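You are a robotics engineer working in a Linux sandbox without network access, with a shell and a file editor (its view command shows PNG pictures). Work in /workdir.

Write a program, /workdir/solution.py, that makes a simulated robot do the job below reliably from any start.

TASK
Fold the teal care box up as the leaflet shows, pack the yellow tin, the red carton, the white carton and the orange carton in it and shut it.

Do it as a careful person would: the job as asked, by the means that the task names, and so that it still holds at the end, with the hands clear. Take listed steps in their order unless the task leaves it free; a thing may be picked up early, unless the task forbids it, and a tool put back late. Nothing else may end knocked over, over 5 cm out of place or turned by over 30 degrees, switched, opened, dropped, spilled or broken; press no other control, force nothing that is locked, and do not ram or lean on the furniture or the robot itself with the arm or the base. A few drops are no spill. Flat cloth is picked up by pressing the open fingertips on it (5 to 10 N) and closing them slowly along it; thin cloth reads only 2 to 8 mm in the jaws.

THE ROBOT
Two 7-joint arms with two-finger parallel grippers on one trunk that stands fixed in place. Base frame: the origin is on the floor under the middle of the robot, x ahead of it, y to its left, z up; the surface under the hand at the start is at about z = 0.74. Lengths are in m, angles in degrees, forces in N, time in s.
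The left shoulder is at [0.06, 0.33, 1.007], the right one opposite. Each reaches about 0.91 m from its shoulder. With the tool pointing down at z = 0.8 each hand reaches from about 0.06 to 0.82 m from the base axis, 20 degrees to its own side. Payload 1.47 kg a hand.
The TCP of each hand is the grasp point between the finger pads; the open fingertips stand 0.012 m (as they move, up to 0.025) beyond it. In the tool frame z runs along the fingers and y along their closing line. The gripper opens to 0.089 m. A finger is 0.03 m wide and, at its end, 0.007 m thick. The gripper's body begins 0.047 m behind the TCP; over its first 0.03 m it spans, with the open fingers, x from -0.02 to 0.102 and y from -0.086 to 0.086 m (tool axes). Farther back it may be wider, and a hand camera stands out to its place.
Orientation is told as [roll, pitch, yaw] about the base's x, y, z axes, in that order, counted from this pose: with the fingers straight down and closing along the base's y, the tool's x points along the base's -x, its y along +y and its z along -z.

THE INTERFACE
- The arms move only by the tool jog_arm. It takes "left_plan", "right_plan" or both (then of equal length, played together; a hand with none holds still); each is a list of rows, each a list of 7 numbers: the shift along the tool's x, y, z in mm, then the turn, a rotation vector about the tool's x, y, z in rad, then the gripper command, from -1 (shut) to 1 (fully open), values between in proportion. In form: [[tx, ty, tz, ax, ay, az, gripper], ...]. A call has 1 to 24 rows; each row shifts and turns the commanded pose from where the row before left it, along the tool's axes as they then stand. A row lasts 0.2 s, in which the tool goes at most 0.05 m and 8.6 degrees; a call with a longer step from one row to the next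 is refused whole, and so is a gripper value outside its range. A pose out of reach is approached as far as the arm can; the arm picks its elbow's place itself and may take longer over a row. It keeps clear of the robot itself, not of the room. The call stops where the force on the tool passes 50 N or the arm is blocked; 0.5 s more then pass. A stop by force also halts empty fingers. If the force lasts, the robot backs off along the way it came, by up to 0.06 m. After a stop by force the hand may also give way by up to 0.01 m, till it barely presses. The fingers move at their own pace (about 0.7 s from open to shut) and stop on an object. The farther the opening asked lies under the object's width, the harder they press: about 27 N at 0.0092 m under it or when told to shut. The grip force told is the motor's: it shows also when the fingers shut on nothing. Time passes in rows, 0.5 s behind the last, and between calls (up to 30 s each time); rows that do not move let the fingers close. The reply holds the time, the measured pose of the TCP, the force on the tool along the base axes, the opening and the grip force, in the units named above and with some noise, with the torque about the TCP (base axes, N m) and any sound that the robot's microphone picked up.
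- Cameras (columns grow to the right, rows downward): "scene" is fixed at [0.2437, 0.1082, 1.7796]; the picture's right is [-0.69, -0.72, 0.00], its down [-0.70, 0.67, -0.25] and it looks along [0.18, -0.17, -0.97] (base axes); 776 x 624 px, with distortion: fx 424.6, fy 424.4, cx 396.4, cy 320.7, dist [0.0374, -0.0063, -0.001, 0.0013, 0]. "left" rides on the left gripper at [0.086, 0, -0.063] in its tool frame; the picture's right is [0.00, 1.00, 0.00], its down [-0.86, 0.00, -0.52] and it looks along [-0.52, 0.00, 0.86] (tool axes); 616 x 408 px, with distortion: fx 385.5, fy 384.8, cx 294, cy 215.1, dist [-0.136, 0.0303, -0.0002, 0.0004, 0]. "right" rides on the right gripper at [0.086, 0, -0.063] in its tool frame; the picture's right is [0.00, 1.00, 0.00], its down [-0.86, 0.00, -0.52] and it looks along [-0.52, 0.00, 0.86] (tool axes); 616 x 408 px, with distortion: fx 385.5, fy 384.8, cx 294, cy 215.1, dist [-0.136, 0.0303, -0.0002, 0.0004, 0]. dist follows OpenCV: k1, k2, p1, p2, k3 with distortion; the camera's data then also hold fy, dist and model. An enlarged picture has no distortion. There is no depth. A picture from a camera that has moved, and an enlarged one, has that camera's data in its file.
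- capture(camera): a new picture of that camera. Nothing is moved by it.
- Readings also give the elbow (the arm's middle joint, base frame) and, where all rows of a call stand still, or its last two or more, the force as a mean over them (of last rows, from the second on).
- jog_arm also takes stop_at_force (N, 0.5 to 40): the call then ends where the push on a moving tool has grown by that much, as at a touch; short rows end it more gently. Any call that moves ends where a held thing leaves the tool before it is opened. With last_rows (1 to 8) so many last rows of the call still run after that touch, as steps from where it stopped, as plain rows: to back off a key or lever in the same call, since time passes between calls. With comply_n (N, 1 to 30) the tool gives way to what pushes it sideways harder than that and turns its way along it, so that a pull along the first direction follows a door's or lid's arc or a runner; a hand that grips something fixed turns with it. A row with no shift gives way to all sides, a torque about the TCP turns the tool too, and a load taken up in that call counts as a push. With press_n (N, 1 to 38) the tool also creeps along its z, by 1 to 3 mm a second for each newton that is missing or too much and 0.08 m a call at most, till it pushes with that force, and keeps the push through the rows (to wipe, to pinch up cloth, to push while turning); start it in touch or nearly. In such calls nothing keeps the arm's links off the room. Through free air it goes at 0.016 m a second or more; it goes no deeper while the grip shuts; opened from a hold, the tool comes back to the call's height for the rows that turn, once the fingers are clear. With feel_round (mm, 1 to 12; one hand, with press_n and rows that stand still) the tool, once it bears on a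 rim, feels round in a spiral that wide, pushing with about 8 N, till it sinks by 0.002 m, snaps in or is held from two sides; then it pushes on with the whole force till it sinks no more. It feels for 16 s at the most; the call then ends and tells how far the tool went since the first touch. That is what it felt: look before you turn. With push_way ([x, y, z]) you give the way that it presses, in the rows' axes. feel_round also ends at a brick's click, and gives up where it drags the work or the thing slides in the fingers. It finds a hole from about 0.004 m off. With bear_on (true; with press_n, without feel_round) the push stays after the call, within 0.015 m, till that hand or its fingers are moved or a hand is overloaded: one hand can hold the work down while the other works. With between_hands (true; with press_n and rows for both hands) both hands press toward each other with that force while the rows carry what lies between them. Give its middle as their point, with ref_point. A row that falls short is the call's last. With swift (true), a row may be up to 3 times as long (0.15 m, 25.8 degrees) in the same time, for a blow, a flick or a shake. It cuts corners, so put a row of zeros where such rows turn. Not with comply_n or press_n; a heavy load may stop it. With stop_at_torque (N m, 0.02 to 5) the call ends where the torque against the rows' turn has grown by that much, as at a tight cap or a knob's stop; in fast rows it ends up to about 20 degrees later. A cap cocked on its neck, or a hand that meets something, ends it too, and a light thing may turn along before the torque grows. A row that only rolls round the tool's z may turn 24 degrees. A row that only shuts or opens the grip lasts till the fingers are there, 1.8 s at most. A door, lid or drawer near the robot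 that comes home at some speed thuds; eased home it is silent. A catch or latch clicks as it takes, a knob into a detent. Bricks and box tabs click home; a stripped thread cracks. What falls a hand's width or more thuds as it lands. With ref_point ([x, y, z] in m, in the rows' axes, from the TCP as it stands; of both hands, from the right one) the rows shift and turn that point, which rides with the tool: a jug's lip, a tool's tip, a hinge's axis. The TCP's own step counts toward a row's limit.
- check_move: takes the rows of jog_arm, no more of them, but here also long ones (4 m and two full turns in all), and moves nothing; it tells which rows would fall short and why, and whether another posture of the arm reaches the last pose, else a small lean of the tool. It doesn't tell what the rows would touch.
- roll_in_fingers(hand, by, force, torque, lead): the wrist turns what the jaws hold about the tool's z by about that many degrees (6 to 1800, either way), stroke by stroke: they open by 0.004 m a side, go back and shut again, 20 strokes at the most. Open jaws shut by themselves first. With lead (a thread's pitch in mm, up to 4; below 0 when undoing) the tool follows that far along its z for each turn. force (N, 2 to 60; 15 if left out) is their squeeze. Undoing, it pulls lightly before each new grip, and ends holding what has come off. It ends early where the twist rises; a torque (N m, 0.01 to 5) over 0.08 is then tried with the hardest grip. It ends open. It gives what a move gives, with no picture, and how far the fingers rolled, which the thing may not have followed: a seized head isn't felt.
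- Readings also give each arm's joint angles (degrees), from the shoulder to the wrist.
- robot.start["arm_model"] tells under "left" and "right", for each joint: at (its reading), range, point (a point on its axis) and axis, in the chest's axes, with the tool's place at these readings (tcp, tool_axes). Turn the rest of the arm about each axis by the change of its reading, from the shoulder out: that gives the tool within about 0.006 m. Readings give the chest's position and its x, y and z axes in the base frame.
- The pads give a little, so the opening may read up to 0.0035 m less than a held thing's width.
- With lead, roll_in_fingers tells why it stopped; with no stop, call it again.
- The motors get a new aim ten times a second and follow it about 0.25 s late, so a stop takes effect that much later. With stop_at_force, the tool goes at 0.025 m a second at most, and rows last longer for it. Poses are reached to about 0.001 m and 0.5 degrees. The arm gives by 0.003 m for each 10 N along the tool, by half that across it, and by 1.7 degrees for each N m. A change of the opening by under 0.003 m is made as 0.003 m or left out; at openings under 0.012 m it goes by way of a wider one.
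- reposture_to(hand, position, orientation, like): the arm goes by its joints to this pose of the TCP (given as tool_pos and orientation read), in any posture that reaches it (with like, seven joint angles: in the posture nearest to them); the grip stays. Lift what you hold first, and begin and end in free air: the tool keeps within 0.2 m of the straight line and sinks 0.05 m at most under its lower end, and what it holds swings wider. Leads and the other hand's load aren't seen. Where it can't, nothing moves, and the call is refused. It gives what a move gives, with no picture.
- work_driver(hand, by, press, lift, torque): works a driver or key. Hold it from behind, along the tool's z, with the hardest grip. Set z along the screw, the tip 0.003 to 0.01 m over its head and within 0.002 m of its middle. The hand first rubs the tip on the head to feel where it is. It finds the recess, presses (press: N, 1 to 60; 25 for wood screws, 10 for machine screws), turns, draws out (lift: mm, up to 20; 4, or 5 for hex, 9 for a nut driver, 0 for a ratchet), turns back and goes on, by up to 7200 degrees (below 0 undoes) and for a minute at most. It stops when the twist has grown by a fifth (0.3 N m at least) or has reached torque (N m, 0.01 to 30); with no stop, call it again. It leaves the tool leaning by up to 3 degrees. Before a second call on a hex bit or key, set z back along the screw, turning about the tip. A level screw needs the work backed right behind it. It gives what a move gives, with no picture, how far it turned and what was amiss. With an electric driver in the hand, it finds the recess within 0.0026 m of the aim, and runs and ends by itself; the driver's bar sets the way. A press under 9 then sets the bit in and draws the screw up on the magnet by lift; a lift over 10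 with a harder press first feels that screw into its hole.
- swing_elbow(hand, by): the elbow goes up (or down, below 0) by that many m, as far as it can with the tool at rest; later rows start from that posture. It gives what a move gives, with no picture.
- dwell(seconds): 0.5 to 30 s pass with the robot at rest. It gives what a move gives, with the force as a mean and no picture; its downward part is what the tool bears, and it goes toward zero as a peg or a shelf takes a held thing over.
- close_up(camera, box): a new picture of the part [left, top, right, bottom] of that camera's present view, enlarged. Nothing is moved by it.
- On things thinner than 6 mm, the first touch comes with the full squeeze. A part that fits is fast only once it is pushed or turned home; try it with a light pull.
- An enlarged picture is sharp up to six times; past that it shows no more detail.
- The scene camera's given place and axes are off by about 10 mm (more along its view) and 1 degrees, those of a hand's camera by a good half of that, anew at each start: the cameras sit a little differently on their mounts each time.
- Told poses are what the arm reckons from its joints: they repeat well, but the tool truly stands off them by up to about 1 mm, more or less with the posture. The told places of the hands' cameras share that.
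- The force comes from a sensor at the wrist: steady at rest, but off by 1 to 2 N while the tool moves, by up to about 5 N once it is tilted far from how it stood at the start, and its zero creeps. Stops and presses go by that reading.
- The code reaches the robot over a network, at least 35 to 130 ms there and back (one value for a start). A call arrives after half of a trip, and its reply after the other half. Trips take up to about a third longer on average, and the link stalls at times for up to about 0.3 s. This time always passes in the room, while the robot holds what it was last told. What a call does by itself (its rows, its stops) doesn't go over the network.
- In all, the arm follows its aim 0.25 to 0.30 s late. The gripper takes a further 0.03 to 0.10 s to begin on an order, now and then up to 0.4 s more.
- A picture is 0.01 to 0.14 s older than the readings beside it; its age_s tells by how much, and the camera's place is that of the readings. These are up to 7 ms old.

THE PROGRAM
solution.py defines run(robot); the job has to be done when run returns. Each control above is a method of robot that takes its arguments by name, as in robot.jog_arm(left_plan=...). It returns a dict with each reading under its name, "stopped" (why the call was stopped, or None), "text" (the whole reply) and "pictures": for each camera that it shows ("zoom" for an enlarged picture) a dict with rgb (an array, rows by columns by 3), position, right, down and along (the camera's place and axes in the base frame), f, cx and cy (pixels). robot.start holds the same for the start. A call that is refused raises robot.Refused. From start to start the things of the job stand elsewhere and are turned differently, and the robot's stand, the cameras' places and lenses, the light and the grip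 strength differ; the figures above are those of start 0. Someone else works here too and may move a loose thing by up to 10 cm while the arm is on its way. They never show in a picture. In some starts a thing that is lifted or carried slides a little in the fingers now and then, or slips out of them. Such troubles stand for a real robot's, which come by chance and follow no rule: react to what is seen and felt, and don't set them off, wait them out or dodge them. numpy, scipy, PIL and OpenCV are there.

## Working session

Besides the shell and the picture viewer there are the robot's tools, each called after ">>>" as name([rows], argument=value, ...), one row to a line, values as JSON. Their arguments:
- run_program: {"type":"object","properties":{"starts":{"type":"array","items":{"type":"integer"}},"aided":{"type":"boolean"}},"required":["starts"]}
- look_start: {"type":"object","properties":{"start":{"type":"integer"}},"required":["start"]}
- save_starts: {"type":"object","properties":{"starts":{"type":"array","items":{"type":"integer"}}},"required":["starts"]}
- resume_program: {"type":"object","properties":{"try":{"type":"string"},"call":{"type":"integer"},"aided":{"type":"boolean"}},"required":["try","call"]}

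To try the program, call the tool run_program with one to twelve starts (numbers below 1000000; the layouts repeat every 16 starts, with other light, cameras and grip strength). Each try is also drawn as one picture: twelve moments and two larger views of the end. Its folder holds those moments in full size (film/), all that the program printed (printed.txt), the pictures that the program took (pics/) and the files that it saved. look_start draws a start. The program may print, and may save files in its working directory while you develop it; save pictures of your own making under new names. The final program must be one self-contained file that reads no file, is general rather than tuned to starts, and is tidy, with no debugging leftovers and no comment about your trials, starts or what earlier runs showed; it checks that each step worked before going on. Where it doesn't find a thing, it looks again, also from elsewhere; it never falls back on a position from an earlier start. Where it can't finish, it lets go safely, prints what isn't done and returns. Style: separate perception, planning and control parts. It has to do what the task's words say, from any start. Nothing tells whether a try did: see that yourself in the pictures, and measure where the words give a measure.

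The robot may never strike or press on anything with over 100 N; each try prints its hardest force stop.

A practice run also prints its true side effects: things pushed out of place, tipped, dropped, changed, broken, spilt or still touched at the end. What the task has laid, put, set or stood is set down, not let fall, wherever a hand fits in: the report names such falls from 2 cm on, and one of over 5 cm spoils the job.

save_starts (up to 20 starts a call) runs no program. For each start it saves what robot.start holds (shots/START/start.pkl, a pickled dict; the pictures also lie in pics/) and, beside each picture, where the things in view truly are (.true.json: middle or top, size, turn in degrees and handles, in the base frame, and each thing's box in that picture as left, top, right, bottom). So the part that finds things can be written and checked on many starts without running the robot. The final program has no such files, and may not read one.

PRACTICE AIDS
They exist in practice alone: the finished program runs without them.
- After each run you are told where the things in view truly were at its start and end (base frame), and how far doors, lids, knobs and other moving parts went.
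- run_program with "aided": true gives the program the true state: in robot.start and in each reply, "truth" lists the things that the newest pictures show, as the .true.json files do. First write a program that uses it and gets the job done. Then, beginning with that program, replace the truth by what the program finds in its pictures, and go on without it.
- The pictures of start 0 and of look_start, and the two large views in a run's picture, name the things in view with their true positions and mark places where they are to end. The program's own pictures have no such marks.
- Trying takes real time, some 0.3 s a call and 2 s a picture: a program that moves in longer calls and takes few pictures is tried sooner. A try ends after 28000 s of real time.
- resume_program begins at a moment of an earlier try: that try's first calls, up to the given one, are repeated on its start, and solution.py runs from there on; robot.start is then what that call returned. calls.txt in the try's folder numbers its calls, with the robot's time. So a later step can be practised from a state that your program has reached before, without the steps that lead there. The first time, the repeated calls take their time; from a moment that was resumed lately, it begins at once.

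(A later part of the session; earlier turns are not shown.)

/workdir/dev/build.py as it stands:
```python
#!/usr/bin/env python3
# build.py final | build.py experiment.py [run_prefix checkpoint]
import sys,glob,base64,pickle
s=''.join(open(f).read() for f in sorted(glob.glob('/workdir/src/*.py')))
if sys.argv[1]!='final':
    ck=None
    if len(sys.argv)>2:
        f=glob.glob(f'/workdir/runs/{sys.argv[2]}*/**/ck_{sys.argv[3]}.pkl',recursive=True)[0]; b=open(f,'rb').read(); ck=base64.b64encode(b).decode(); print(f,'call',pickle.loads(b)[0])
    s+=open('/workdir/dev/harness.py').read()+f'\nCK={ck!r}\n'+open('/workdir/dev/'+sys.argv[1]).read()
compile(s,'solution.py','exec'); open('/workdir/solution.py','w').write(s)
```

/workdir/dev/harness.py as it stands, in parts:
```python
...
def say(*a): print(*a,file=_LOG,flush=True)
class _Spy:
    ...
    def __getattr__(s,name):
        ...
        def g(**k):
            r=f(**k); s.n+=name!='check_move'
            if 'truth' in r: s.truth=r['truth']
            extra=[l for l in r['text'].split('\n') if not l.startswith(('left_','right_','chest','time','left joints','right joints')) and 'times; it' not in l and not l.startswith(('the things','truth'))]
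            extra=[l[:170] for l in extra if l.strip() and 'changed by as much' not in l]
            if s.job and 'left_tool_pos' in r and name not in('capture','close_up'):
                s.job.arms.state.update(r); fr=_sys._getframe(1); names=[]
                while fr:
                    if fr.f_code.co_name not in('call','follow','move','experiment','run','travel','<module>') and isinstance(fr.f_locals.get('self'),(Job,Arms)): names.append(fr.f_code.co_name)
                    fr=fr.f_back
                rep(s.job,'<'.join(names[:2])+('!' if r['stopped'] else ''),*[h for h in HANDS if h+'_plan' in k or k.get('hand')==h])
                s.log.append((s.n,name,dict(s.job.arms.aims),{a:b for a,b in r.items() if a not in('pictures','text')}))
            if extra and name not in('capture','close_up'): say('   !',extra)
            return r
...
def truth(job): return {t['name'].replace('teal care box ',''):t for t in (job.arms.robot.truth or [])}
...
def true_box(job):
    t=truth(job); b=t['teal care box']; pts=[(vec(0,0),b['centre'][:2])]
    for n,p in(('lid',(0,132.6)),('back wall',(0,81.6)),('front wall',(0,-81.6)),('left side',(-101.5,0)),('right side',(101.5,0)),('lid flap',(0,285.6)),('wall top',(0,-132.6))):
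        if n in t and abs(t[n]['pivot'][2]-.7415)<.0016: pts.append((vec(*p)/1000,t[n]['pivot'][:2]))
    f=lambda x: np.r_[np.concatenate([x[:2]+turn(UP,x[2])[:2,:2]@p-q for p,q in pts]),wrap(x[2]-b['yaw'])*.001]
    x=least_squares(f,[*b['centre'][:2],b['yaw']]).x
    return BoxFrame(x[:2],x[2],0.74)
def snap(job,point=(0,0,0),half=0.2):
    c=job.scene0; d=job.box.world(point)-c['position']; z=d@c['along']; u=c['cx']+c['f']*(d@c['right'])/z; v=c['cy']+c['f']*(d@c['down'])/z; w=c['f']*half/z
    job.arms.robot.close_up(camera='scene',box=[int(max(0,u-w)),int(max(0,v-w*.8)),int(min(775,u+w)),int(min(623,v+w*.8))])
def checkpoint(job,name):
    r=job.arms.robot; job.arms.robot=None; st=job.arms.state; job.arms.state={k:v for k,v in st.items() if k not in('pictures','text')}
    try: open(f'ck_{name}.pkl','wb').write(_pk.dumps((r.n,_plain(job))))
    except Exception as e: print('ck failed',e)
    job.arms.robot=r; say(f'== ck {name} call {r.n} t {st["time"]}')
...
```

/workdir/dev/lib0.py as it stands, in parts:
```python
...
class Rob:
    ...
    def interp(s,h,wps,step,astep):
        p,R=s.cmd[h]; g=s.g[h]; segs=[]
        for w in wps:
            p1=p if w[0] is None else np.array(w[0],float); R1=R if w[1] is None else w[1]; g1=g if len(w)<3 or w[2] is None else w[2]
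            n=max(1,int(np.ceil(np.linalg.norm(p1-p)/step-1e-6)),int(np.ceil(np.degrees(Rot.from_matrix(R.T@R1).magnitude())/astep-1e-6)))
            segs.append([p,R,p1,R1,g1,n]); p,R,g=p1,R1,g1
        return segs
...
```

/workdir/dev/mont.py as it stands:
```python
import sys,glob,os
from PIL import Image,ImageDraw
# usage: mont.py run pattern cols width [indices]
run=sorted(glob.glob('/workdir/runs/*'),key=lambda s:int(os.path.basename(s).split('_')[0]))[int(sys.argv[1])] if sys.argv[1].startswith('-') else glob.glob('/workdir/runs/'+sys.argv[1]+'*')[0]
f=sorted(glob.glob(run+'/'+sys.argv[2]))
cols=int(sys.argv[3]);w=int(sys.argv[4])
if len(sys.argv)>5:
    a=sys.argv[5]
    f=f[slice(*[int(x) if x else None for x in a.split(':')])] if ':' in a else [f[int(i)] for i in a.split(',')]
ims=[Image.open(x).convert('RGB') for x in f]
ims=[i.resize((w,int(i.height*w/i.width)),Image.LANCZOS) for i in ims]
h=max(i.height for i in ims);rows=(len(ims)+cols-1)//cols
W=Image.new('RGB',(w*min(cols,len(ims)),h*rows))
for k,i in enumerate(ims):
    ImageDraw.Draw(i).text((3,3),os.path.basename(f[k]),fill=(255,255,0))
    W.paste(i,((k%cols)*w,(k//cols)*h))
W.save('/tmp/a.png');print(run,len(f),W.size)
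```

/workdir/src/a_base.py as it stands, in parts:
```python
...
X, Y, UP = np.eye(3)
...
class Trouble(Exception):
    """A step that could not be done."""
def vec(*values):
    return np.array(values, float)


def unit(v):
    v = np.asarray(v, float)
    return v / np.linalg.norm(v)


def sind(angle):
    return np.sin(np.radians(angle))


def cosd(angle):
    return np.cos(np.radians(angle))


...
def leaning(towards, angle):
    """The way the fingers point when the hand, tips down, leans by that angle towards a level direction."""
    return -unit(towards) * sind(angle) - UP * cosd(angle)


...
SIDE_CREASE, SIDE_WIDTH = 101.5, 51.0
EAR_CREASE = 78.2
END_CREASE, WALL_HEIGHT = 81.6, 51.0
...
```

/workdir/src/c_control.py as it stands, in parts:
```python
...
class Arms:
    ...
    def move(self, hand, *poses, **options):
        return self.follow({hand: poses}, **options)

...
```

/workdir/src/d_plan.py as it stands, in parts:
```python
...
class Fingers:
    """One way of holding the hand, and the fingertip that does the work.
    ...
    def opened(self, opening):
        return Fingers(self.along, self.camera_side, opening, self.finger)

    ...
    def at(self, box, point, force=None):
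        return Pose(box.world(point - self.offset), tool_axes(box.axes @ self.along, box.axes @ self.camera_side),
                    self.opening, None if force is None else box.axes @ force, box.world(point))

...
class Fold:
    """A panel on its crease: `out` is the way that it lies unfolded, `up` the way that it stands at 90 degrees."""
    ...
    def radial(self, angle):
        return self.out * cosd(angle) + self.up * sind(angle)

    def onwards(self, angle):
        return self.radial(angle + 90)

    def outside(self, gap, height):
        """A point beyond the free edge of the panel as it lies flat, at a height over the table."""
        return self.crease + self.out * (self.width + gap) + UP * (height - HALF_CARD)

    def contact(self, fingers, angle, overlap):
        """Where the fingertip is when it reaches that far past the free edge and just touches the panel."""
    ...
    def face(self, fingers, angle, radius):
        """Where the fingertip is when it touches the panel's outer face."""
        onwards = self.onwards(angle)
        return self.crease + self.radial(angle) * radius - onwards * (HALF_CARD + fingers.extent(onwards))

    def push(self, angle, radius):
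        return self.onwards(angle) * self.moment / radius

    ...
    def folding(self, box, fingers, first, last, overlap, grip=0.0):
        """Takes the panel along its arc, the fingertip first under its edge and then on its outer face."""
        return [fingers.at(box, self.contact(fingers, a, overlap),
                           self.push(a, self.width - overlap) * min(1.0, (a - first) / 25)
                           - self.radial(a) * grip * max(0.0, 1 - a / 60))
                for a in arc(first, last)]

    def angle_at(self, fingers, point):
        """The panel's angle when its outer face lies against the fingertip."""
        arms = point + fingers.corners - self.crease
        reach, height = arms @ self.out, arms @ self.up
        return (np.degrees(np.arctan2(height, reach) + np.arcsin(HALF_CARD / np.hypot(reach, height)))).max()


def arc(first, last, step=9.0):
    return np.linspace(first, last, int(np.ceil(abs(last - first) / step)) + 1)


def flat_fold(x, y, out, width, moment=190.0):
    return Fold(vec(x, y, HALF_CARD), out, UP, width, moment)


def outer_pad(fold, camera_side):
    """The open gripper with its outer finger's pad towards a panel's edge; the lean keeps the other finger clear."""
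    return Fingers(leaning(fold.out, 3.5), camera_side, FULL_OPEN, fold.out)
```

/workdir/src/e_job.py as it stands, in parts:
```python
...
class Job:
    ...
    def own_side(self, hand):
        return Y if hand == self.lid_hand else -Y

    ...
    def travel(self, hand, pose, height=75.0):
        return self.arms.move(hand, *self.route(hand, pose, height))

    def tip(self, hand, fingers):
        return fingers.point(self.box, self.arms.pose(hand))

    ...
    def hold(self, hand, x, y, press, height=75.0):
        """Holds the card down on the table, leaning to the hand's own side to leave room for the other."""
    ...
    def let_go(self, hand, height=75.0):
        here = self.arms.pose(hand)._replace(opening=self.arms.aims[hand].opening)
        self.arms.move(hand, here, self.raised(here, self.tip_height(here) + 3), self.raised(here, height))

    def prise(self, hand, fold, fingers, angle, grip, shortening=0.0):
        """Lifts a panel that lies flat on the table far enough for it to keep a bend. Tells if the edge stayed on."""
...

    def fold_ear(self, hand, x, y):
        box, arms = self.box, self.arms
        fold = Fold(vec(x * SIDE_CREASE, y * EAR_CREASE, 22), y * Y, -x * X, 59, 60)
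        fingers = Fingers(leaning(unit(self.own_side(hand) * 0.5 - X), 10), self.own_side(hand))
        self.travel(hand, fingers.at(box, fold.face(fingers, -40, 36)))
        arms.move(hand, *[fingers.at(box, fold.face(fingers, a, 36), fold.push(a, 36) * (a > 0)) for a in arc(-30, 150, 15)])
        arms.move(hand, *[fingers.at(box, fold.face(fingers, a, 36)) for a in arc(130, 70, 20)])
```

```bash
cd /workdir; dev/l
```

```text
/workdir/runs/013_start3
10 25s  |F [-0.1 -70.6 5.9] F[0.5 -0.3 0.5] w0 | d[0 0] 0
11 26s  |F [-1.2 -69.8 2.6] F[-0.8 -0.1 6.4] w0 |
12 28s  |F [-0.4 -63.5 2.5] F[-0.3 -3.7 6.7] w0 |
13 29s  |F [-0.1 -53.5 2.6] F[-0.1 -3.4 6.5] w0 |
14 32s let_go |F [0.2 -53.5 74.3] F[0.1 0.1 0.2] w0 |
15 34s prise<fold_side |F [114.4 -25.3 6.6] F[0.0 0.0 0.1] w89 |
16 35s prise<fold_side |F [114.8 -25.1 2.0] F[0.2 -0.0 3.5] w89 |
17 36s prise<fold_side |F [107.7 -24.4 2.5] F[6.6 -0.2 4.7] w89 |
18 39s prise<fold_side |F [91.8 -25.5 37.1] F[9.0 -1.6 2.6] w89 | rs=41 d[-2 0] 0
19 40s fold_side |F [115.6 -24.4 10.5] F[0.2 0.2 1.2] w89 | rs=15
20 44s fold_side |F [26.6 -24.9 29.2] F[3.7 -0.3 8.4] w89 | rbe=-4 rfe=-4 rs=137
21 45s fold_side |F [75.5 -24.7 40.6] F[-0.0 -0.1 0.1] w89 | rbe=-1 rfe=-1 rs=70
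angle 143.07383246961805
21 45s L |L [-1.7 61.9 3.0] F[-1.9 1.8 26.4] w0 |
22 47s fold_side |F [-111.7 -25.0 -3.1] F[2.1 -1.6 6.7] w89 |
23 52s fold_side |F [-25.8 -24.7 28.0] F[-7.0 -0.4 12.1] w89 | lbe=-12 lfe=-12 ls=141 d[0 0] 0
24 53s fold_side |F [-74.6 -24.2 40.1] F[-0.0 -0.1 0.3] w89 | lbe=-2 lfe=-2 ls=71
angle 145.23732865575207
24 53s L |L [0.2 62.0 3.4] F[1.1 0.2 24.6] w0 |
== ck sides call 24 t 53.2
25 55s fold_ear |F [-139.9 -92.9 22.7] F[0.2 -0.1 0.0] w0 |
26 58s fold_ear |F [-65.1 -56.4 22.3] F[-0.0 -0.7 -0.2] w0 | lfe=137
27 60s fold_ear |F [-72.8 -107.0 22.4] F[0.1 -0.0 0.1] w0 | lfe=73 ls=69
28 62s fold_ear |F [143.5 -90.9 21.9] F[0.1 -0.1 0.2] w0 |
29 65s fold_ear! |F [74.1 -109.7 29.1] F[0.7 -0.7 0.2] w0 | iw=1 rfe=15 rs=95 d[-20 10] -9
   ! ['stops so far: 1, the hardest at 50 N', 'stopped in row 11 (left hand): the force on the tool passed its limit at 50 N (the readings are from after the stop); the commanded pose is now the measured one']
30 67s fold_ear |F [74.0 -107.1 21.2] F[-0.3 0.3 -0.1] w0 | rfe=7 rs=70 d[-34 21] -15
   ! ['stops so far: 1, the hardest at 50 N']
31 70s hold |F [-0.4 -44.0 8.5] F[-0.1 -0.3 -0.2] w0 | lfe=69
   ! ['stops so far: 1, the hardest at 50 N']
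32 72s hold |F [-0.4 -44.1 3.6] F[-1.1 -0.9 11.9] w0 |
   ! ['stops so far: 1, the hardest at 50 N']
33 73s let_go |L [-4.0 65.4 73.9] F[0.9 0.9 -0.1] w0 |
   ! ['stops so far: 1, the hardest at 50 N']
34 77s fold_ear! |L [-131.1 89.6 51.4] F[-1.1 1.1 3.6] w0 | ls=78 d[-33 21] -15
   ! ['stops so far: 2, the hardest at 52 N', 'stopped in row 13 (left hand): the force on the tool passed its limit at 52 N (the readings are from after the stop); the commanded pose is now the measured one']
35 79s fold_ear! |L [-82.7 102.3 52.0] F[-0.7 -0.6 1.9] w0 | ls=88 d[4 29] -17
   ! ['stops so far: 3, the hardest at 55 N', 'stopped in row 8 (left hand): the force on the tool passed its limit at 55 N (the readings are from after the stop); the commanded pose is now the measured one']
36 80s fold_ear! |L [-60.5 78.3 52.4] F[-1.1 0.5 3.6] w0 | ls=92 d[23 9] -16
   ! ['stops so far: 4, the hardest at 55 N', 'stopped in row 3 (left hand): the force on the tool passed its limit at 50 N (the readings are from after the stop); the commanded pose is now the measured one']
37 83s fold_ear |L [141.6 90.3 20.4] F[0.5 0.4 -0.2] w0 | ls=71 d[25 9] -16
   ! ['stops so far: 4, the hardest at 55 N']
38 86s fold_ear |L [69.1 55.6 20.7] F[0.1 0.9 -0.1] w0 |
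   ! ['stops so far: 4, the hardest at 55 N']
39 87s fold_ear |L [74.4 108.2 20.4] F[0.1 0.2 0.0] w0 |
   ! ['stops so far: 4, the hardest at 55 N']
40 91s hold |L [-0.7 61.5 7.7] F[1.0 0.3 0.0] w0 |
   ! ['stops so far: 4, the hardest at 55 N']
41 92s hold |L [0.2 63.3 2.0] F[0.2 2.7 17.6] w2 |
   ! ['stops so far: 4, the hardest at 55 N']
42 94s let_go |F [2.4 -47.5 74.7] F[-0.2 0.1 -0.2] w0 |
   ! ['stops so far: 4, the hardest at 55 N']
== ck ears call 42 t 94.1
```

```bash
cd /workdir
sed -i "s/if l.strip() and 'changed by as much' not in l/if l.strip() and 'changed by as much' not in l and 'stops so far' not in l/" dev/harness.py
python3 - <<'E'
s=open('src/e_job.py').read()
i=s.index("    def fold_ear")
s=s[:i]+'''    def fold_ear(self, hand, x, y):
        box, arms = self.box, self.arms
        fold = Fold(vec(x * SIDE_CREASE, y * EAR_CREASE, 18), y * Y, -x * X, 59, 60)
        fingers = Fingers(leaning(unit(self.own_side(hand) - X * (x > 0) * 0.5), 12), X)
        self.travel(hand, fingers.at(box, fold.face(fingers, -40, 44)))
        self.sweep(hand, [fingers.at(box, fold.face(fingers, a, 44), fold.push(a, 44) * (a > 0)) for a in arc(-30, 152, 15)])
        self.sweep(hand, [fingers.at(box, fold.face(fingers, a, 44)) for a in arc(130, 70, 20)])

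    def sweep(self, hand, path, **options):
        if self.arms.move(hand, *path, **options):
            raise Trouble("the hand was stopped")
'''
open('src/e_job.py','w').write(s)
E
cat > dev/x4.py <<'E'
def experiment(job):
    a=job.arms; B=job.box; F,L=job.front_hand,job.lid_hand
    for x in(-1,1):
        fold=flat_fold(x*SIDE_CREASE,-25,x*X,SIDE_WIDTH); fg=outer_pad(fold,-Y)
        job.travel(F,fg.at(B,fold.contact(fg,55,11)))
        a.move(F,*fold.folding(B,fg,55,145,11))
        for f in((8,14,20) if x<0 else (17,)):
            a.move(F,fg.at(B,fold.contact(fg,155,11),fold.onwards(150)*f),step=4); say(f,fold.angle_at(fg,job.tip(F,fg)))
        a.move(F,*[fg.at(B,fold.contact(fg,t,11)) for t in arc(140,70,20)])
    job.box=B=true_box(job); checkpoint(job,'sides')
    for x in(1,-1): job.fold_ear(F,x,-1)
    job.hold(F,0,-45,12); job.let_go(L)
    for x in(-1,1): job.fold_ear(L,x,1)
    job.hold(L,0,62,18); job.let_go(F)
    checkpoint(job,'ears'); snap(job)
E
python3 dev/build.py x4.py 013 sides
```

```text
/workdir/runs/013_start3/ck_sides.pkl call 24
```

>>> resume_program(try="013_start3", call=24, aided=true)

```text
start 3: the program ran to its end; ended at 111 s after 29 calls; force stops 0; side effects: care box is still touched; picture: runs/014_start3/film.png
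truly, at the start (base frame, m): teal care box middle [0.612, -0.19, 0.741], turned 3.0 degrees; yellow tin middle [0.72, 0.224, 0.75], turned 55.0 degrees; teal care box inside top [0.612, -0.188, 0.743], turned 3.0 degrees; red carton middle [0.524, 0.265, 0.75], turned 102.0 degrees; white carton middle [0.505, -0.397, 0.749], turned 117.0 degrees; orange carton middle [0.712, -0.453, 0.75], turned 111.0 degrees; teal care box left front ear middle [0.49, -0.304, 0.741], turned to -0.0 degrees (shut 90.0, open 0.0); teal care box inner wall middle [0.62, -0.354, 0.741], turned to -0.0 degrees (shut 90.0, open 0.0); teal care box wall top middle [0.619, -0.326, 0.741], turned to -0.0 degrees (shut 90.0, open 0.0); teal care box front wall middle [0.617, -0.297, 0.741], turned to -0.0 degrees (shut 90.0, open 0.0); teal care box left lid wing middle [0.485, 0.017, 0.741], turned to 0.0 degrees (shut 90.0, open 0.0); teal care box lid flap middle [0.597, 0.116, 0.741], turned to 0.0 degrees (shut 90.0, open 0.0); teal care box left side middle [0.485, -0.196, 0.741], turned to 0.0 degrees (shut 90.0, open 0.0); teal care box lid middle [0.602, 0.019, 0.741], turned to 0.0 degrees (shut 90.0, open 0.0); teal care box left back ear middle [0.48, -0.09, 0.741], turned to 0.0 degrees (shut 90.0, open 0.0); teal care box right front ear middle [0.744, -0.291, 0.741], turned to -0.0 degrees (shut 90.0, open 0.0)
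truly, at the end (base frame, m): teal care box middle [0.585, -0.142, 0.741], turned 1.0 degrees; yellow tin middle [0.72, 0.224, 0.75], turned 55.0 degrees; teal care box inside top [0.585, -0.141, 0.743], turned 1.0 degrees; red carton middle [0.524, 0.265, 0.75], turned 102.0 degrees; white carton middle [0.505, -0.397, 0.749], turned 117.0 degrees; orange carton middle [0.712, -0.453, 0.75], turned 111.0 degrees; teal care box back wall middle [0.582, -0.035, 0.742], turned to 0.3 degrees (shut 90.0, open 0.0); teal care box left back ear middle [0.505, -0.059, 0.771], turned to 75.0 degrees (shut 90.0, open 0.0); teal care box right back ear middle [0.663, -0.054, 0.773], turned to 73.8 degrees (shut 90.0, open 0.0); teal care box right front ear middle [0.666, -0.226, 0.773], turned to 76.6 degrees (shut 90.0, open 0.0); teal care box left front ear middle [0.509, -0.23, 0.771], turned to 74.4 degrees (shut 90.0, open 0.0); teal care box front wall middle [0.587, -0.25, 0.742], turned to 0.0 degrees (shut 90.0, open 0.0); teal care box wall top middle [0.588, -0.278, 0.742], turned to -0.0 degrees (shut 90.0, open 0.0); teal care box left side middle [0.479, -0.145, 0.767], turned to 81.0 degrees (shut 90.0, open 0.0); teal care box right side middle [0.692, -0.14, 0.766], turned to 76.6 degrees (shut 90.0, open 0.0); teal care box lid middle [0.58, 0.067, 0.742], turned to -0.3 degrees (shut 90.0, open 0.0)
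truly, parts that move: teal care box left front ear turns from 90 (shut) to 0 (open) degrees: -0 at the start, -61.9 to 145.9 on the way, 74.4 at the end; teal care box inner wall turns from 90 (shut) to 0 (open) degrees: -0 at the start, -0 to -0 on the way, -0 at the end; teal care box wall top turns from 90 (shut) to 0 (open) degrees: -0 at the start, -0 to -0 on the way, -0 at the end; teal care box front wall turns from 90 (shut) to 0 (open) degrees: -0 at the start, -0 to 0.1 on the way, 0 at the end; teal care box left lid wing turns from 90 (shut) to 0 (open) degrees: 0 at the start, 0 to 0.3 on the way, 0.3 at the end; teal care box lid flap turns from 90 (shut) to 0 (open) degrees: 0 at the start, 0 to 0 on the way, 0 at the end; teal care box left side turns from 90 (shut) to 0 (open) degrees: 0 at the start, 0 to 156.5 on the way, 81 at the end; teal care box lid turns from 90 (shut) to 0 (open) degrees: 0 at the start, -0.4 to 0 on the way, -0.3 at the end
```

```bash
cd /workdir; dev/l
```

```text
/workdir/runs/014_start3
25 54s  |F [-86.5 -24.7 35.0] F[0.3 0.3 -0.1] w89 | lbe=-2 lfe=-2 ls=71 rs=70 d[0 0] 0
26 57s  |F [-25.4 -25.2 30.9] F[-4.3 -0.5 7.3] w89 | lbe=-8 lfe=-8 ls=139
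27 58s  |F [-21.7 -25.1 26.2] F[-8.3 -1.6 14.7] w89 | lbe=-27 lfe=-27 ls=147
8 150.37878647958345
28 59s  |F [-20.7 -25.2 24.3] F[-6.1 -0.8 14.3] w89 | lbe=-39 lfe=-39 ls=150
14 153.32141047638527
29 60s  |F [-19.8 -25.4 20.2] F[-4.7 1.3 10.5] w89 | lbe=-62 lfe=-62 ls=156
20 158.93530798976087
30 62s  |F [-75.2 -24.9 41.0] F[0.3 -0.0 0.0] w89 | lbe=-30 lfe=-30 ls=85
31 64s  |F [86.7 -25.0 33.9] F[-0.3 -0.1 -0.2] w89 |
32 67s  |F [27.6 -24.5 30.1] F[7.7 0.2 4.9] w89 | rbe=-5 rfe=-5 rs=138
33 68s  |F [23.6 -24.7 24.2] F[9.1 0.6 17.9] w89 | rbe=-29 rfe=-29 rs=148
17 151.5566894396299
34 70s  |F [75.9 -24.6 41.3] F[-0.1 0.2 -0.1] w89 | rbe=-13 rfe=-13 rs=80
== ck sides call 34 t 70.0
35 74s fold_ear |F [147.6 -97.5 18.3] F[0.2 -0.1 0.2] w0 |
36 78s sweep<fold_ear |F [65.2 -48.6 18.4] F[-0.6 -0.3 0.3] w0 | rfe=146 rs=76
37 79s sweep<fold_ear |F [65.6 -109.1 17.7] F[0.0 0.4 -0.2] w0 | rfe=77
38 82s fold_ear |F [-147.5 -98.0 17.7] F[-0.2 0.0 0.2] w0 |
39 85s sweep<fold_ear |F [-63.7 -48.5 18.4] F[0.7 -0.3 0.4] w0 | lfe=146 ls=82
40 87s sweep<fold_ear |F [-66.0 -109.3 18.1] F[-0.2 0.1 0.3] w0 | lfe=75
41 89s hold |F [0.4 -45.6 9.4] F[-0.1 -0.2 0.4] w0 |
42 90s hold |F [-0.3 -45.4 3.6] F[-0.4 0.3 11.3] w0 |
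43 91s let_go |L [-1.6 62.9 73.6] F[0.6 0.4 -0.5] w0 |
44 93s fold_ear |L [-147.7 97.2 17.8] F[0.2 0.6 0.1] w0 |
45 97s sweep<fold_ear |L [-65.0 47.6 17.7] F[1.0 1.0 0.2] w0 | lbe=148
46 98s sweep<fold_ear |L [-67.1 108.8 18.0] F[0.0 0.2 0.0] w0 | lbe=75
47 101s fold_ear |L [146.6 97.0 18.1] F[0.5 0.6 0.1] w0 |
48 104s sweep<fold_ear |L [64.4 47.8 18.1] F[0.0 0.6 0.5] w0 | rbe=145 rs=77
49 106s sweep<fold_ear |L [65.9 109.6 17.9] F[0.5 0.2 0.5] w0 | rbe=74
50 108s hold |L [-0.1 62.2 8.6] F[0.6 0.1 0.7] w0 |
51 110s hold |L [-0.4 61.8 3.5] F[2.0 0.7 16.6] w0 |
52 111s let_go |F [0.6 -46.4 75.2] F[0.0 0.0 -0.2] w0 |
== ck ears call 52 t 111.1
```

```bash
cd /workdir; ls runs/014_start3 runs/014_start3/pics runs/014_start3/film; python3 - <<'E'
from PIL import Image
im=Image.open('/workdir/runs/014_start3/film.png'); print(im.size)
E
```

```text
runs/014_start3:
calls.txt
ck_ears.pkl
ck_sides.pkl
film
film.png
log.pkl
log.txt
pics
printed.txt
solution.py

runs/014_start3/film:
00_22s.png
01_28s.png
02_40s.png
03_45s.png
04_52s.png
05_64s.png
06_70s.png
07_85s.png
08_91s.png
09_97s.png
10_111s.png
11_111s.png

runs/014_start3/pics:
073_zoom.json
073_zoom.png
(1280, 1000)
```

View /workdir/runs/014_start3/film.png

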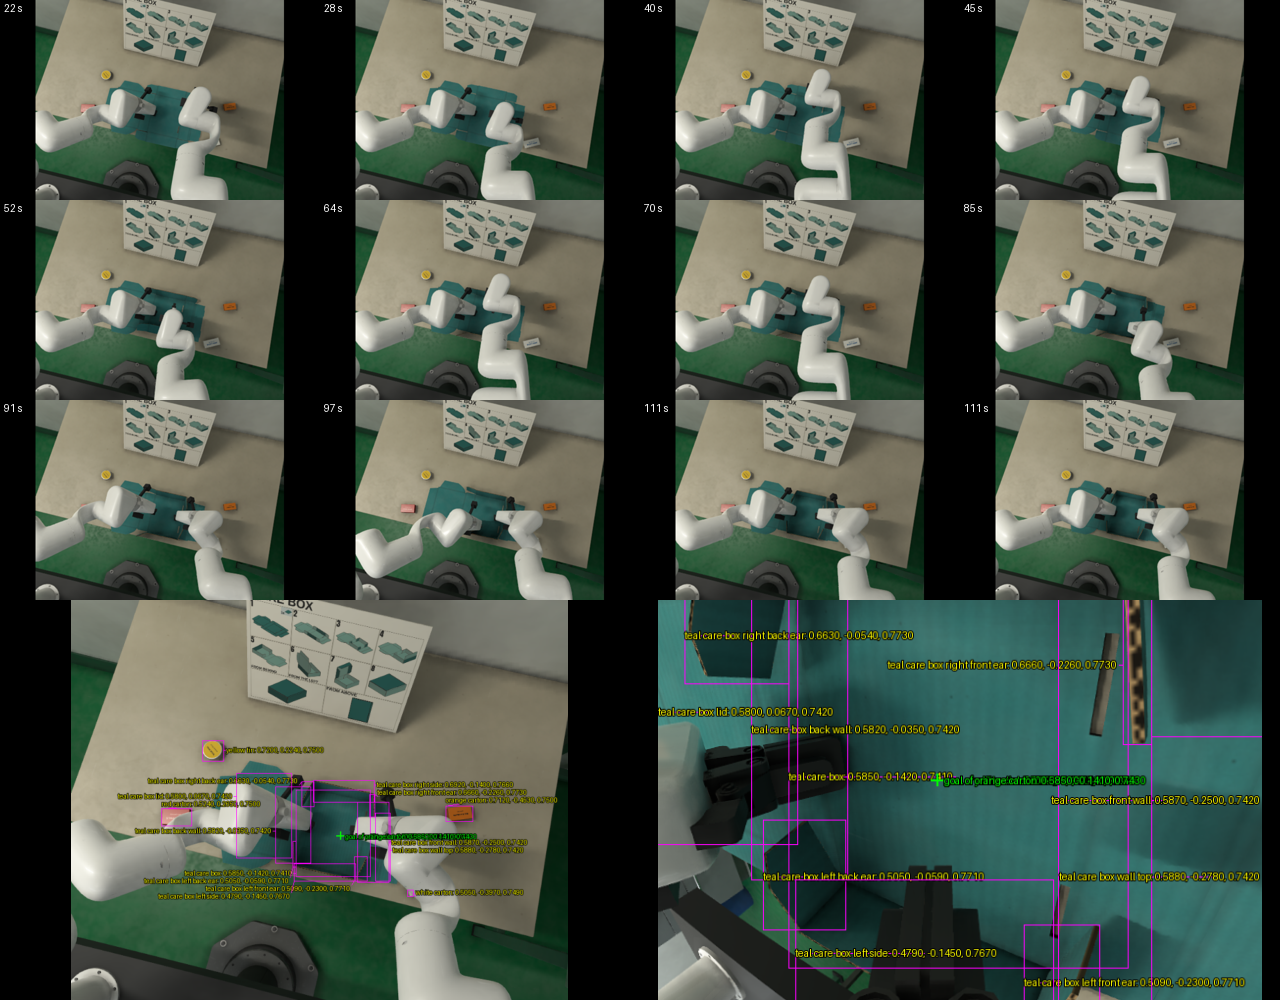

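```bash
cd /workdir
cat > dev/x5.py <<'E'
def look(job,h):
    job.arms.robot.capture(camera=h)
def experiment(job):
    a=job.arms; job.box=B=true_box(job); F,L=job.front_hand,job.lid_hand
    ch=flat_fold(0,-END_CREASE,-Y,107.1); pad=outer_pad(ch,X)
    say(job.prise(F,ch,pad,55,5,4))
    fg=Fingers(leaning(-Y,20),X,48,Y)
    a.move(F,pad.at(B,ch.outside(-15,95)),pad.at(B,ch.outside(15,95)))
    a.move(F,fg.at(B,ch.outside(25,95)),fg.at(B,ch.outside(25,26)))
    checkpoint(job,'prised')
    p=ch.folding(B,fg,22,100,15)
    for i in range(0,len(p),3): a.move(F,*p[i:i+3])
    look(job,L)
    roll=Fold(vec(0,-78.2,54),UP,Y,49,190)
    for ph in(30,45,60,75,90,105,120,135,150,165):
        lean=np.interp(ph,[85,125],[20,0]); fg=Fingers(leaning(-Y,lean),X,48,Y)
        pt=roll.face(fg,ph,36)
        if ph>=85: fg=fg.opened((pt[1]+83.6)/cosd(lean))
        a.move(F,fg.at(B,pt,roll.push(ph,36)*(ph<100) -UP*3*(ph>=100)))
        if ph in(60,90,120,150): look(job,L)
    fg=Fingers(-UP,X,0)
    a.move(F,fg.at(B,vec(0,-78.2,18)),rest=3); look(job,L)
    checkpoint(job,'pinched')
    a.move(F,fg.opened(40).at(B,vec(0,-78.2,20)),rest=3); look(job,L)
E
python3 dev/build.py x5.py 014 ears
```

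```text
/workdir/runs/014_start3/ck_ears.pkl call 52
```

>>> resume_program(try="014_start3", call=52, aided=true)

```text
start 3: the program ran to its end; ended at 140 s after 29 calls; force stops 0; side effects: care box is still touched; picture: runs/015_start3/film.png
truly, at the start (base frame, m): teal care box middle [0.612, -0.19, 0.741], turned 3.0 degrees; yellow tin middle [0.72, 0.224, 0.75], turned 55.0 degrees; teal care box inside top [0.612, -0.188, 0.743], turned 3.0 degrees; red carton middle [0.524, 0.265, 0.75], turned 102.0 degrees; white carton middle [0.505, -0.397, 0.749], turned 117.0 degrees; orange carton middle [0.712, -0.453, 0.75], turned 111.0 degrees; teal care box left front ear middle [0.49, -0.304, 0.741], turned to -0.0 degrees (shut 90.0, open 0.0); teal care box inner wall middle [0.62, -0.354, 0.741], turned to -0.0 degrees (shut 90.0, open 0.0); teal care box wall top middle [0.619, -0.326, 0.741], turned to -0.0 degrees (shut 90.0, open 0.0); teal care box front wall middle [0.617, -0.297, 0.741], turned to -0.0 degrees (shut 90.0, open 0.0); teal care box left lid wing middle [0.485, 0.017, 0.741], turned to 0.0 degrees (shut 90.0, open 0.0); teal care box lid flap middle [0.597, 0.116, 0.741], turned to 0.0 degrees (shut 90.0, open 0.0); teal care box left side middle [0.485, -0.196, 0.741], turned to 0.0 degrees (shut 90.0, open 0.0); teal care box lid middle [0.602, 0.019, 0.741], turned to 0.0 degrees (shut 90.0, open 0.0); teal care box left back ear middle [0.48, -0.09, 0.741], turned to 0.0 degrees (shut 90.0, open 0.0); teal care box right front ear middle [0.744, -0.291, 0.741], turned to -0.0 degrees (shut 90.0, open 0.0)
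truly, at the end (base frame, m): teal care box middle [0.585, -0.142, 0.741], turned 1.0 degrees; yellow tin middle [0.72, 0.224, 0.75], turned 55.0 degrees; teal care box inside top [0.585, -0.141, 0.743], turned 1.0 degrees; red carton middle [0.524, 0.265, 0.75], turned 102.0 degrees; white carton middle [0.505, -0.397, 0.749], turned 117.0 degrees; orange carton middle [0.712, -0.453, 0.75], turned 111.0 degrees; teal care box back wall middle [0.582, -0.035, 0.742], turned to 0.2 degrees (shut 90.0, open 0.0); teal care box front wall middle [0.587, -0.25, 0.742], turned to 0.3 degrees (shut 90.0, open 0.0); teal care box wall top middle [0.588, -0.278, 0.742], turned to -0.1 degrees (shut 90.0, open 0.0); teal care box left back ear middle [0.504, -0.058, 0.771], turned to 75.0 degrees (shut 90.0, open 0.0); teal care box left front ear middle [0.509, -0.23, 0.771], turned to 74.3 degrees (shut 90.0, open 0.0); teal care box right front ear middle [0.666, -0.226, 0.773], turned to 76.5 degrees (shut 90.0, open 0.0); teal care box right back ear middle [0.663, -0.054, 0.773], turned to 73.7 degrees (shut 90.0, open 0.0); teal care box inner wall middle [0.588, -0.307, 0.742], turned to 0.0 degrees (shut 90.0, open 0.0); teal care box left side middle [0.479, -0.145, 0.767], turned to 81.0 degrees (shut 90.0, open 0.0); teal care box right side middle [0.692, -0.14, 0.766], turned to 76.6 degrees (shut 90.0, open 0.0)
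truly, parts that move: teal care box left front ear turns from 90 (shut) to 0 (open) degrees: -0 at the start, -61.9 to 145.9 on the way, 74.3 at the end; teal care box inner wall turns from 90 (shut) to 0 (open) degrees: -0 at the start, -0 to -0 on the way, 0 at the end; teal care box wall top turns from 90 (shut) to 0 (open) degrees: -0 at the start, -0.1 to -0 on the way, -0.1 at the end; teal care box front wall turns from 90 (shut) to 0 (open) degrees: -0 at the start, -0 to 0.3 on the way, 0.3 at the end; teal care box left lid wing turns from 90 (shut) to 0 (open) degrees: 0 at the start, 0 to 0.3 on the way, 0.3 at the end; teal care box lid flap turns from 90 (shut) to 0 (open) degrees: 0 at the start, 0 to 0 on the way, 0 at the end; teal care box left side turns from 90 (shut) to 0 (open) degrees: 0 at the start, 0 to 156.5 on the way, 81 at the end; teal care box lid turns from 90 (shut) to 0 (open) degrees: 0 at the start, -0.4 to 0 on the way, -0.2 at the end
```

```bash
cd /workdir; dev/l; python3 dev/mont.py -1 'pics/*left.png' 3 616
```

```text
/workdir/runs/015_start3
53 113s prise |F [0.9 -151.1 7.2] F[0.4 -0.1 0.3] w88 | lbe=75 lfe=74 ls=81 rbe=74 rfe=77 rs=77 d[0 0] 0
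54 114s prise |F [0.3 -151.4 2.5] F[0.5 -0.2 3.6] w89 |
55 115s prise |F [0.8 -143.8 2.6] F[0.8 -4.2 3.3] w89 |
56 118s prise |F [-0.2 -93.2 84.6] F[0.1 -0.2 0.1] w88 |
False
57 119s  |F [0.0 -160.3 97.4] F[-0.2 0.4 -0.2] w88 |
58 120s  |F [0.7 -237.1 17.6] F[-0.0 -0.2 0.1] w48 |
== ck prised call 58 t 120.1
59 121s  |F [0.8 -194.7 41.7] F[-0.0 -0.2 -0.2] w48 |
60 123s  |F [0.4 -156.7 71.6] F[-0.1 -0.1 -0.4] w48 |
61 124s  |F [-0.3 -111.2 85.6] F[0.1 -0.1 -0.2] w48 |
62 125s  |F [-0.2 -94.5 85.0] F[-0.1 -0.2 -0.1] w48 |
64 126s  |F [-0.9 -83.2 76.5] F[-0.2 -0.3 0.2] w48 |
65 127s  |F [-1.4 -75.5 70.7] F[-0.1 -0.1 0.0] w48 |
66 128s  |F [-2.1 -68.9 62.2] F[0.0 0.1 0.1] w48 |
68 129s  |F [-0.8 -66.2 52.8] F[0.4 -0.2 -0.5] w48 |
69 130s  |F [-1.3 -63.2 45.6] F[0.0 0.1 0.0] w44 |
71 131s  |F [-0.7 -63.6 39.9] F[-0.1 0.0 -0.2] w40 |
72 132s  |F [-0.9 -66.0 34.2] F[0.1 0.1 0.2] w38 |
74 134s  |F [-0.6 -68.8 27.7] F[-0.2 0.1 0.1] w32 |
75 135s  |F [-1.0 -71.9 21.7] F[0.1 0.2 0.1] w24 |
77 137s  |F [-0.8 -76.7 17.2] F[0.0 0.0 0.3] w16 |
78 138s  |F [0.6 -78.1 18.1] F[0.0 0.1 0.1] w0 |
== ck pinched call 79 t 138.2
80 140s  |F [0.3 -79.4 19.8] F[0.1 0.1 0.1] w40 |
/workdir/runs/015_start3 7 (1848, 1224)
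```

View /tmp/a.png

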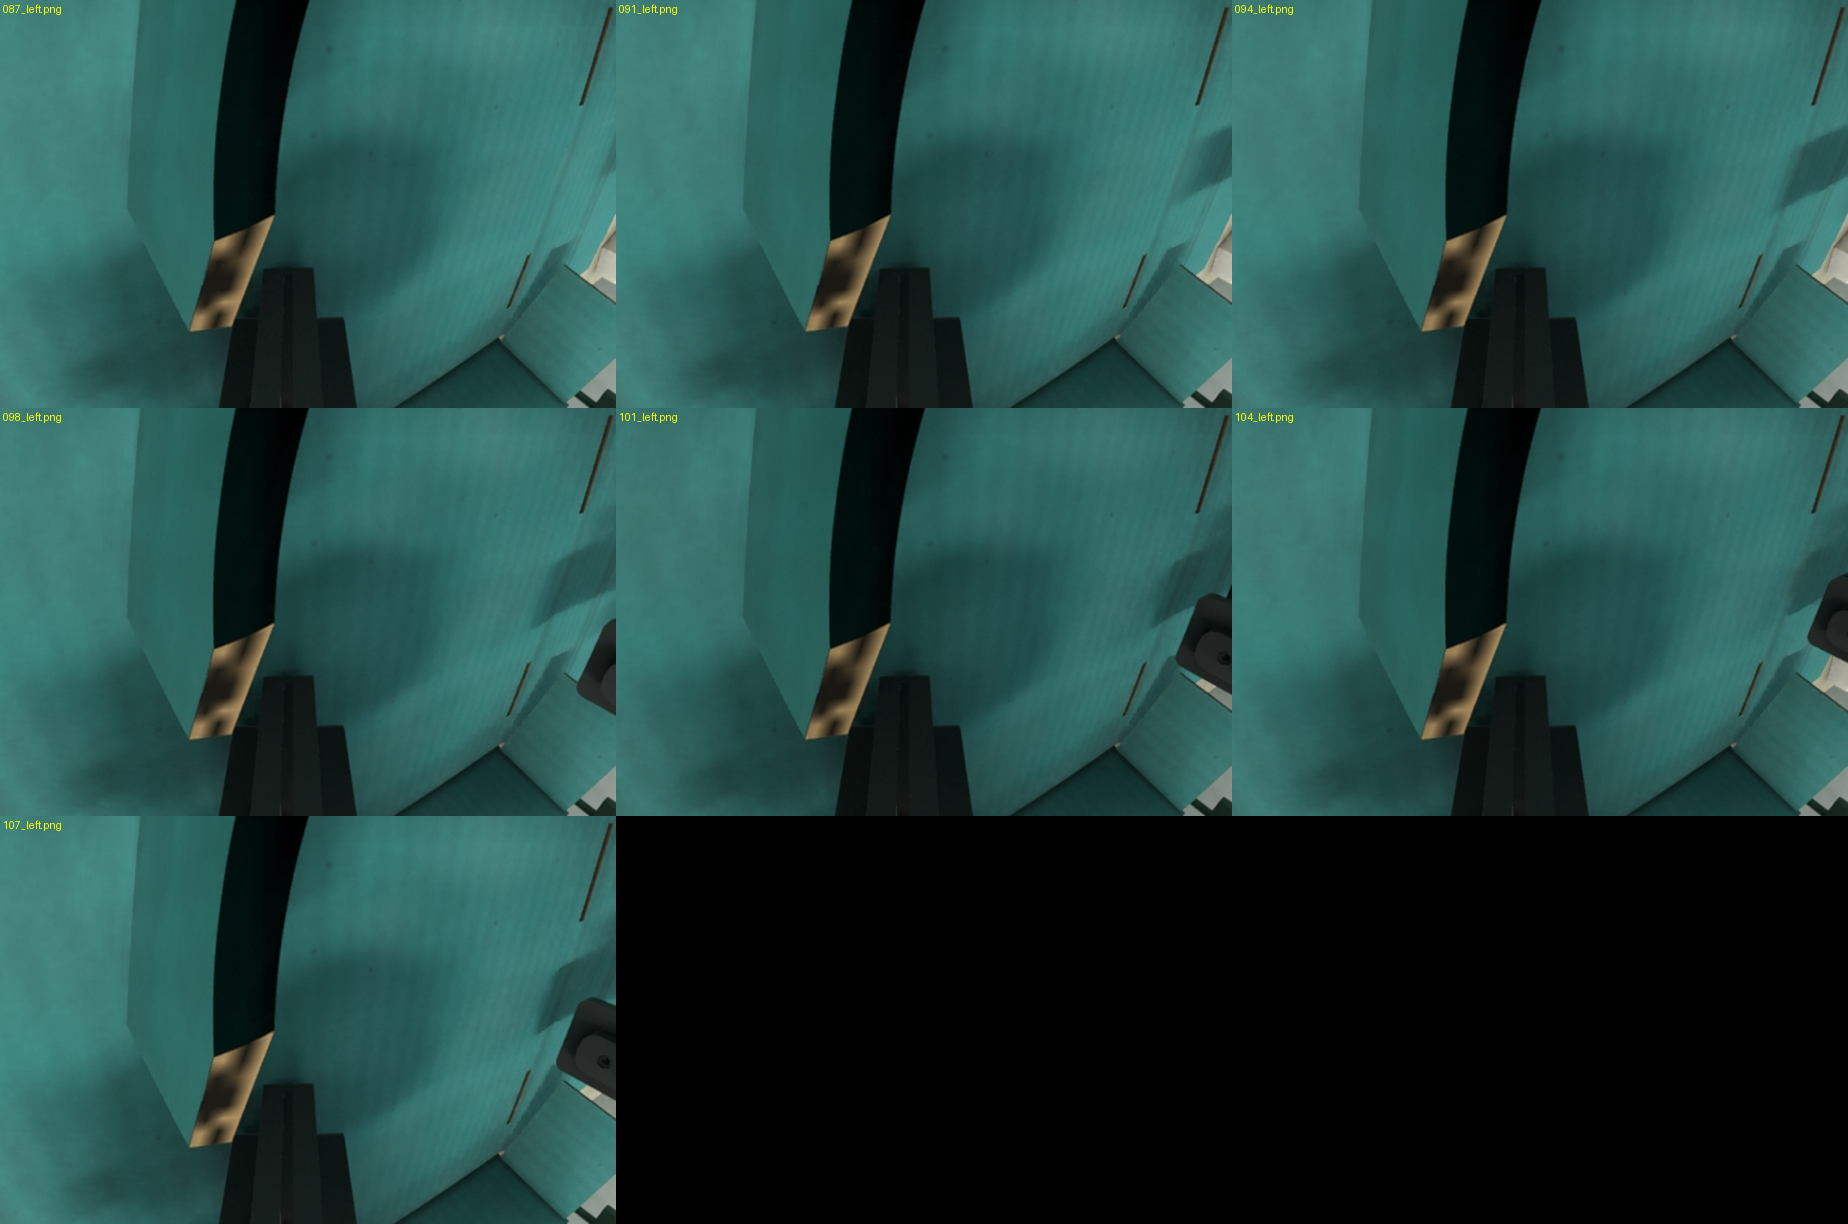

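```bash
cd /workdir; cat > dev/x5.py <<'E'
def edge(job):
    t=truth(job); g=lambda n: t[n]['now'] if n in t else np.nan
    a=np.cumsum([g('front wall'),g('wall top'),g('inner wall')]); L=vec(51,6.8,49.3)
    return a,-81.6-L@cosd(a),1.5+L@sind(a)
def experiment(job):
    a=job.arms; job.box=B=true_box(job); F,L=job.front_hand,job.lid_hand
    ch=flat_fold(0,-136,-Y,52.7)
    for lean,grip,angs in((3.5,8,(4,8,14,20)),(12,8,(4,8,14,20)),(3.5,10,(70,))):
        pad=Fingers(leaning(-Y,lean),X,88.7,-Y)
        job.travel(F,pad.at(B,ch.outside(6,4)),height=20)
        a.move(F,pad.at(B,ch.outside(6,-.5),-UP*3),step=6); h=job.tip(F,pad)[2]
        a.move(F,pad.at(B,ch.outside(0,h),-UP*2+Y*grip),step=5); c=job.tip(F,pad); say(c)
        last=0
        for an in angs:
            a.move(F,*[pad.at(B,c-ch.out*ch.width+ch.radial(t)*ch.width,-ch.radial(t)*grip+ch.push(t,ch.width)*min(1,t/40)) for t in arc(last,an,7)[1:]]); last=an
            e=edge(job); p=job.tip(F,pad); say('     ',an,e[0],f'edge {e[1]:.1f} {e[2]:.1f} pad {p[1]:.1f} {p[2]:.1f}')
        a.move(F,pad.at(B,job.tip(F,pad)-Y*35),pad.at(B,ch.outside(20,10)))
E
python3 dev/build.py x5.py 014 ears
```

```text
/workdir/runs/014_start3/ck_ears.pkl call 52
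```

>>> resume_program(try="014_start3", call=52, aided=true)

```text
start 3: the program ran to its end; ended at 136 s after 21 calls; force stops 0; side effects: care box is still touched; picture: runs/016_start3/film.png
truly, at the start (base frame, m): teal care box middle [0.612, -0.19, 0.741], turned 3.0 degrees; yellow tin middle [0.72, 0.224, 0.75], turned 55.0 degrees; teal care box inside top [0.612, -0.188, 0.743], turned 3.0 degrees; red carton middle [0.524, 0.265, 0.75], turned 102.0 degrees; white carton middle [0.505, -0.397, 0.749], turned 117.0 degrees; orange carton middle [0.712, -0.453, 0.75], turned 111.0 degrees; teal care box left front ear middle [0.49, -0.304, 0.741], turned to -0.0 degrees (shut 90.0, open 0.0); teal care box inner wall middle [0.62, -0.354, 0.741], turned to -0.0 degrees (shut 90.0, open 0.0); teal care box wall top middle [0.619, -0.326, 0.741], turned to -0.0 degrees (shut 90.0, open 0.0); teal care box front wall middle [0.617, -0.297, 0.741], turned to -0.0 degrees (shut 90.0, open 0.0); teal care box left lid wing middle [0.485, 0.017, 0.741], turned to 0.0 degrees (shut 90.0, open 0.0); teal care box lid flap middle [0.597, 0.116, 0.741], turned to 0.0 degrees (shut 90.0, open 0.0); teal care box left side middle [0.485, -0.196, 0.741], turned to 0.0 degrees (shut 90.0, open 0.0); teal care box lid middle [0.602, 0.019, 0.741], turned to 0.0 degrees (shut 90.0, open 0.0); teal care box left back ear middle [0.48, -0.09, 0.741], turned to 0.0 degrees (shut 90.0, open 0.0); teal care box right front ear middle [0.744, -0.291, 0.741], turned to -0.0 degrees (shut 90.0, open 0.0)
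truly, at the end (base frame, m): teal care box middle [0.585, -0.14, 0.741], turned 1.0 degrees; yellow tin middle [0.72, 0.224, 0.75], turned 55.0 degrees; teal care box inside top [0.585, -0.139, 0.743], turned 1.0 degrees; red carton middle [0.524, 0.265, 0.75], turned 102.0 degrees; white carton middle [0.505, -0.397, 0.749], turned 117.0 degrees; orange carton middle [0.712, -0.453, 0.75], turned 111.0 degrees; teal care box inner wall middle [0.588, -0.302, 0.755], turned to 5.2 degrees (shut 90.0, open 0.0); teal care box wall top middle [0.588, -0.276, 0.743], turned to 20.6 degrees (shut 90.0, open 0.0); teal care box back wall middle [0.582, -0.033, 0.742], turned to 0.3 degrees (shut 90.0, open 0.0); teal care box front wall middle [0.587, -0.248, 0.742], turned to 0.1 degrees (shut 90.0, open 0.0); teal care box left back ear middle [0.505, -0.056, 0.771], turned to 75.0 degrees (shut 90.0, open 0.0); teal care box right back ear middle [0.664, -0.052, 0.773], turned to 73.7 degrees (shut 90.0, open 0.0); teal care box left front ear middle [0.509, -0.228, 0.771], turned to 74.3 degrees (shut 90.0, open 0.0); teal care box right front ear middle [0.666, -0.224, 0.773], turned to 76.5 degrees (shut 90.0, open 0.0); teal care box left side middle [0.479, -0.143, 0.767], turned to 81.0 degrees (shut 90.0, open 0.0); teal care box right side middle [0.692, -0.138, 0.766], turned to 76.6 degrees (shut 90.0, open 0.0)
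truly, parts that move: teal care box left front ear turns from 90 (shut) to 0 (open) degrees: -0 at the start, -0 to 74.4 on the way, 74.3 at the end; teal care box inner wall turns from 90 (shut) to 0 (open) degrees: -0 at the start, -0 to 19.2 on the way, 5.2 at the end; teal care box wall top turns from 90 (shut) to 0 (open) degrees: -0 at the start, -0 to 49.3 on the way, 20.6 at the end; teal care box front wall turns from 90 (shut) to 0 (open) degrees: -0 at the start, -0.1 to 5.1 on the way, 0.1 at the end; teal care box left lid wing turns from 90 (shut) to 0 (open) degrees: 0 at the start, 0 to 0 on the way, 0 at the end; teal care box lid flap turns from 90 (shut) to 0 (open) degrees: 0 at the start, 0 to 0 on the way, 0 at the end; teal care box left side turns from 90 (shut) to 0 (open) degrees: 0 at the start, 0 to 81 on the way, 81 at the end; teal care box lid turns from 90 (shut) to 0 (open) degrees: 0 at the start, -0.3 to 0 on the way, -0.3 at the end
```

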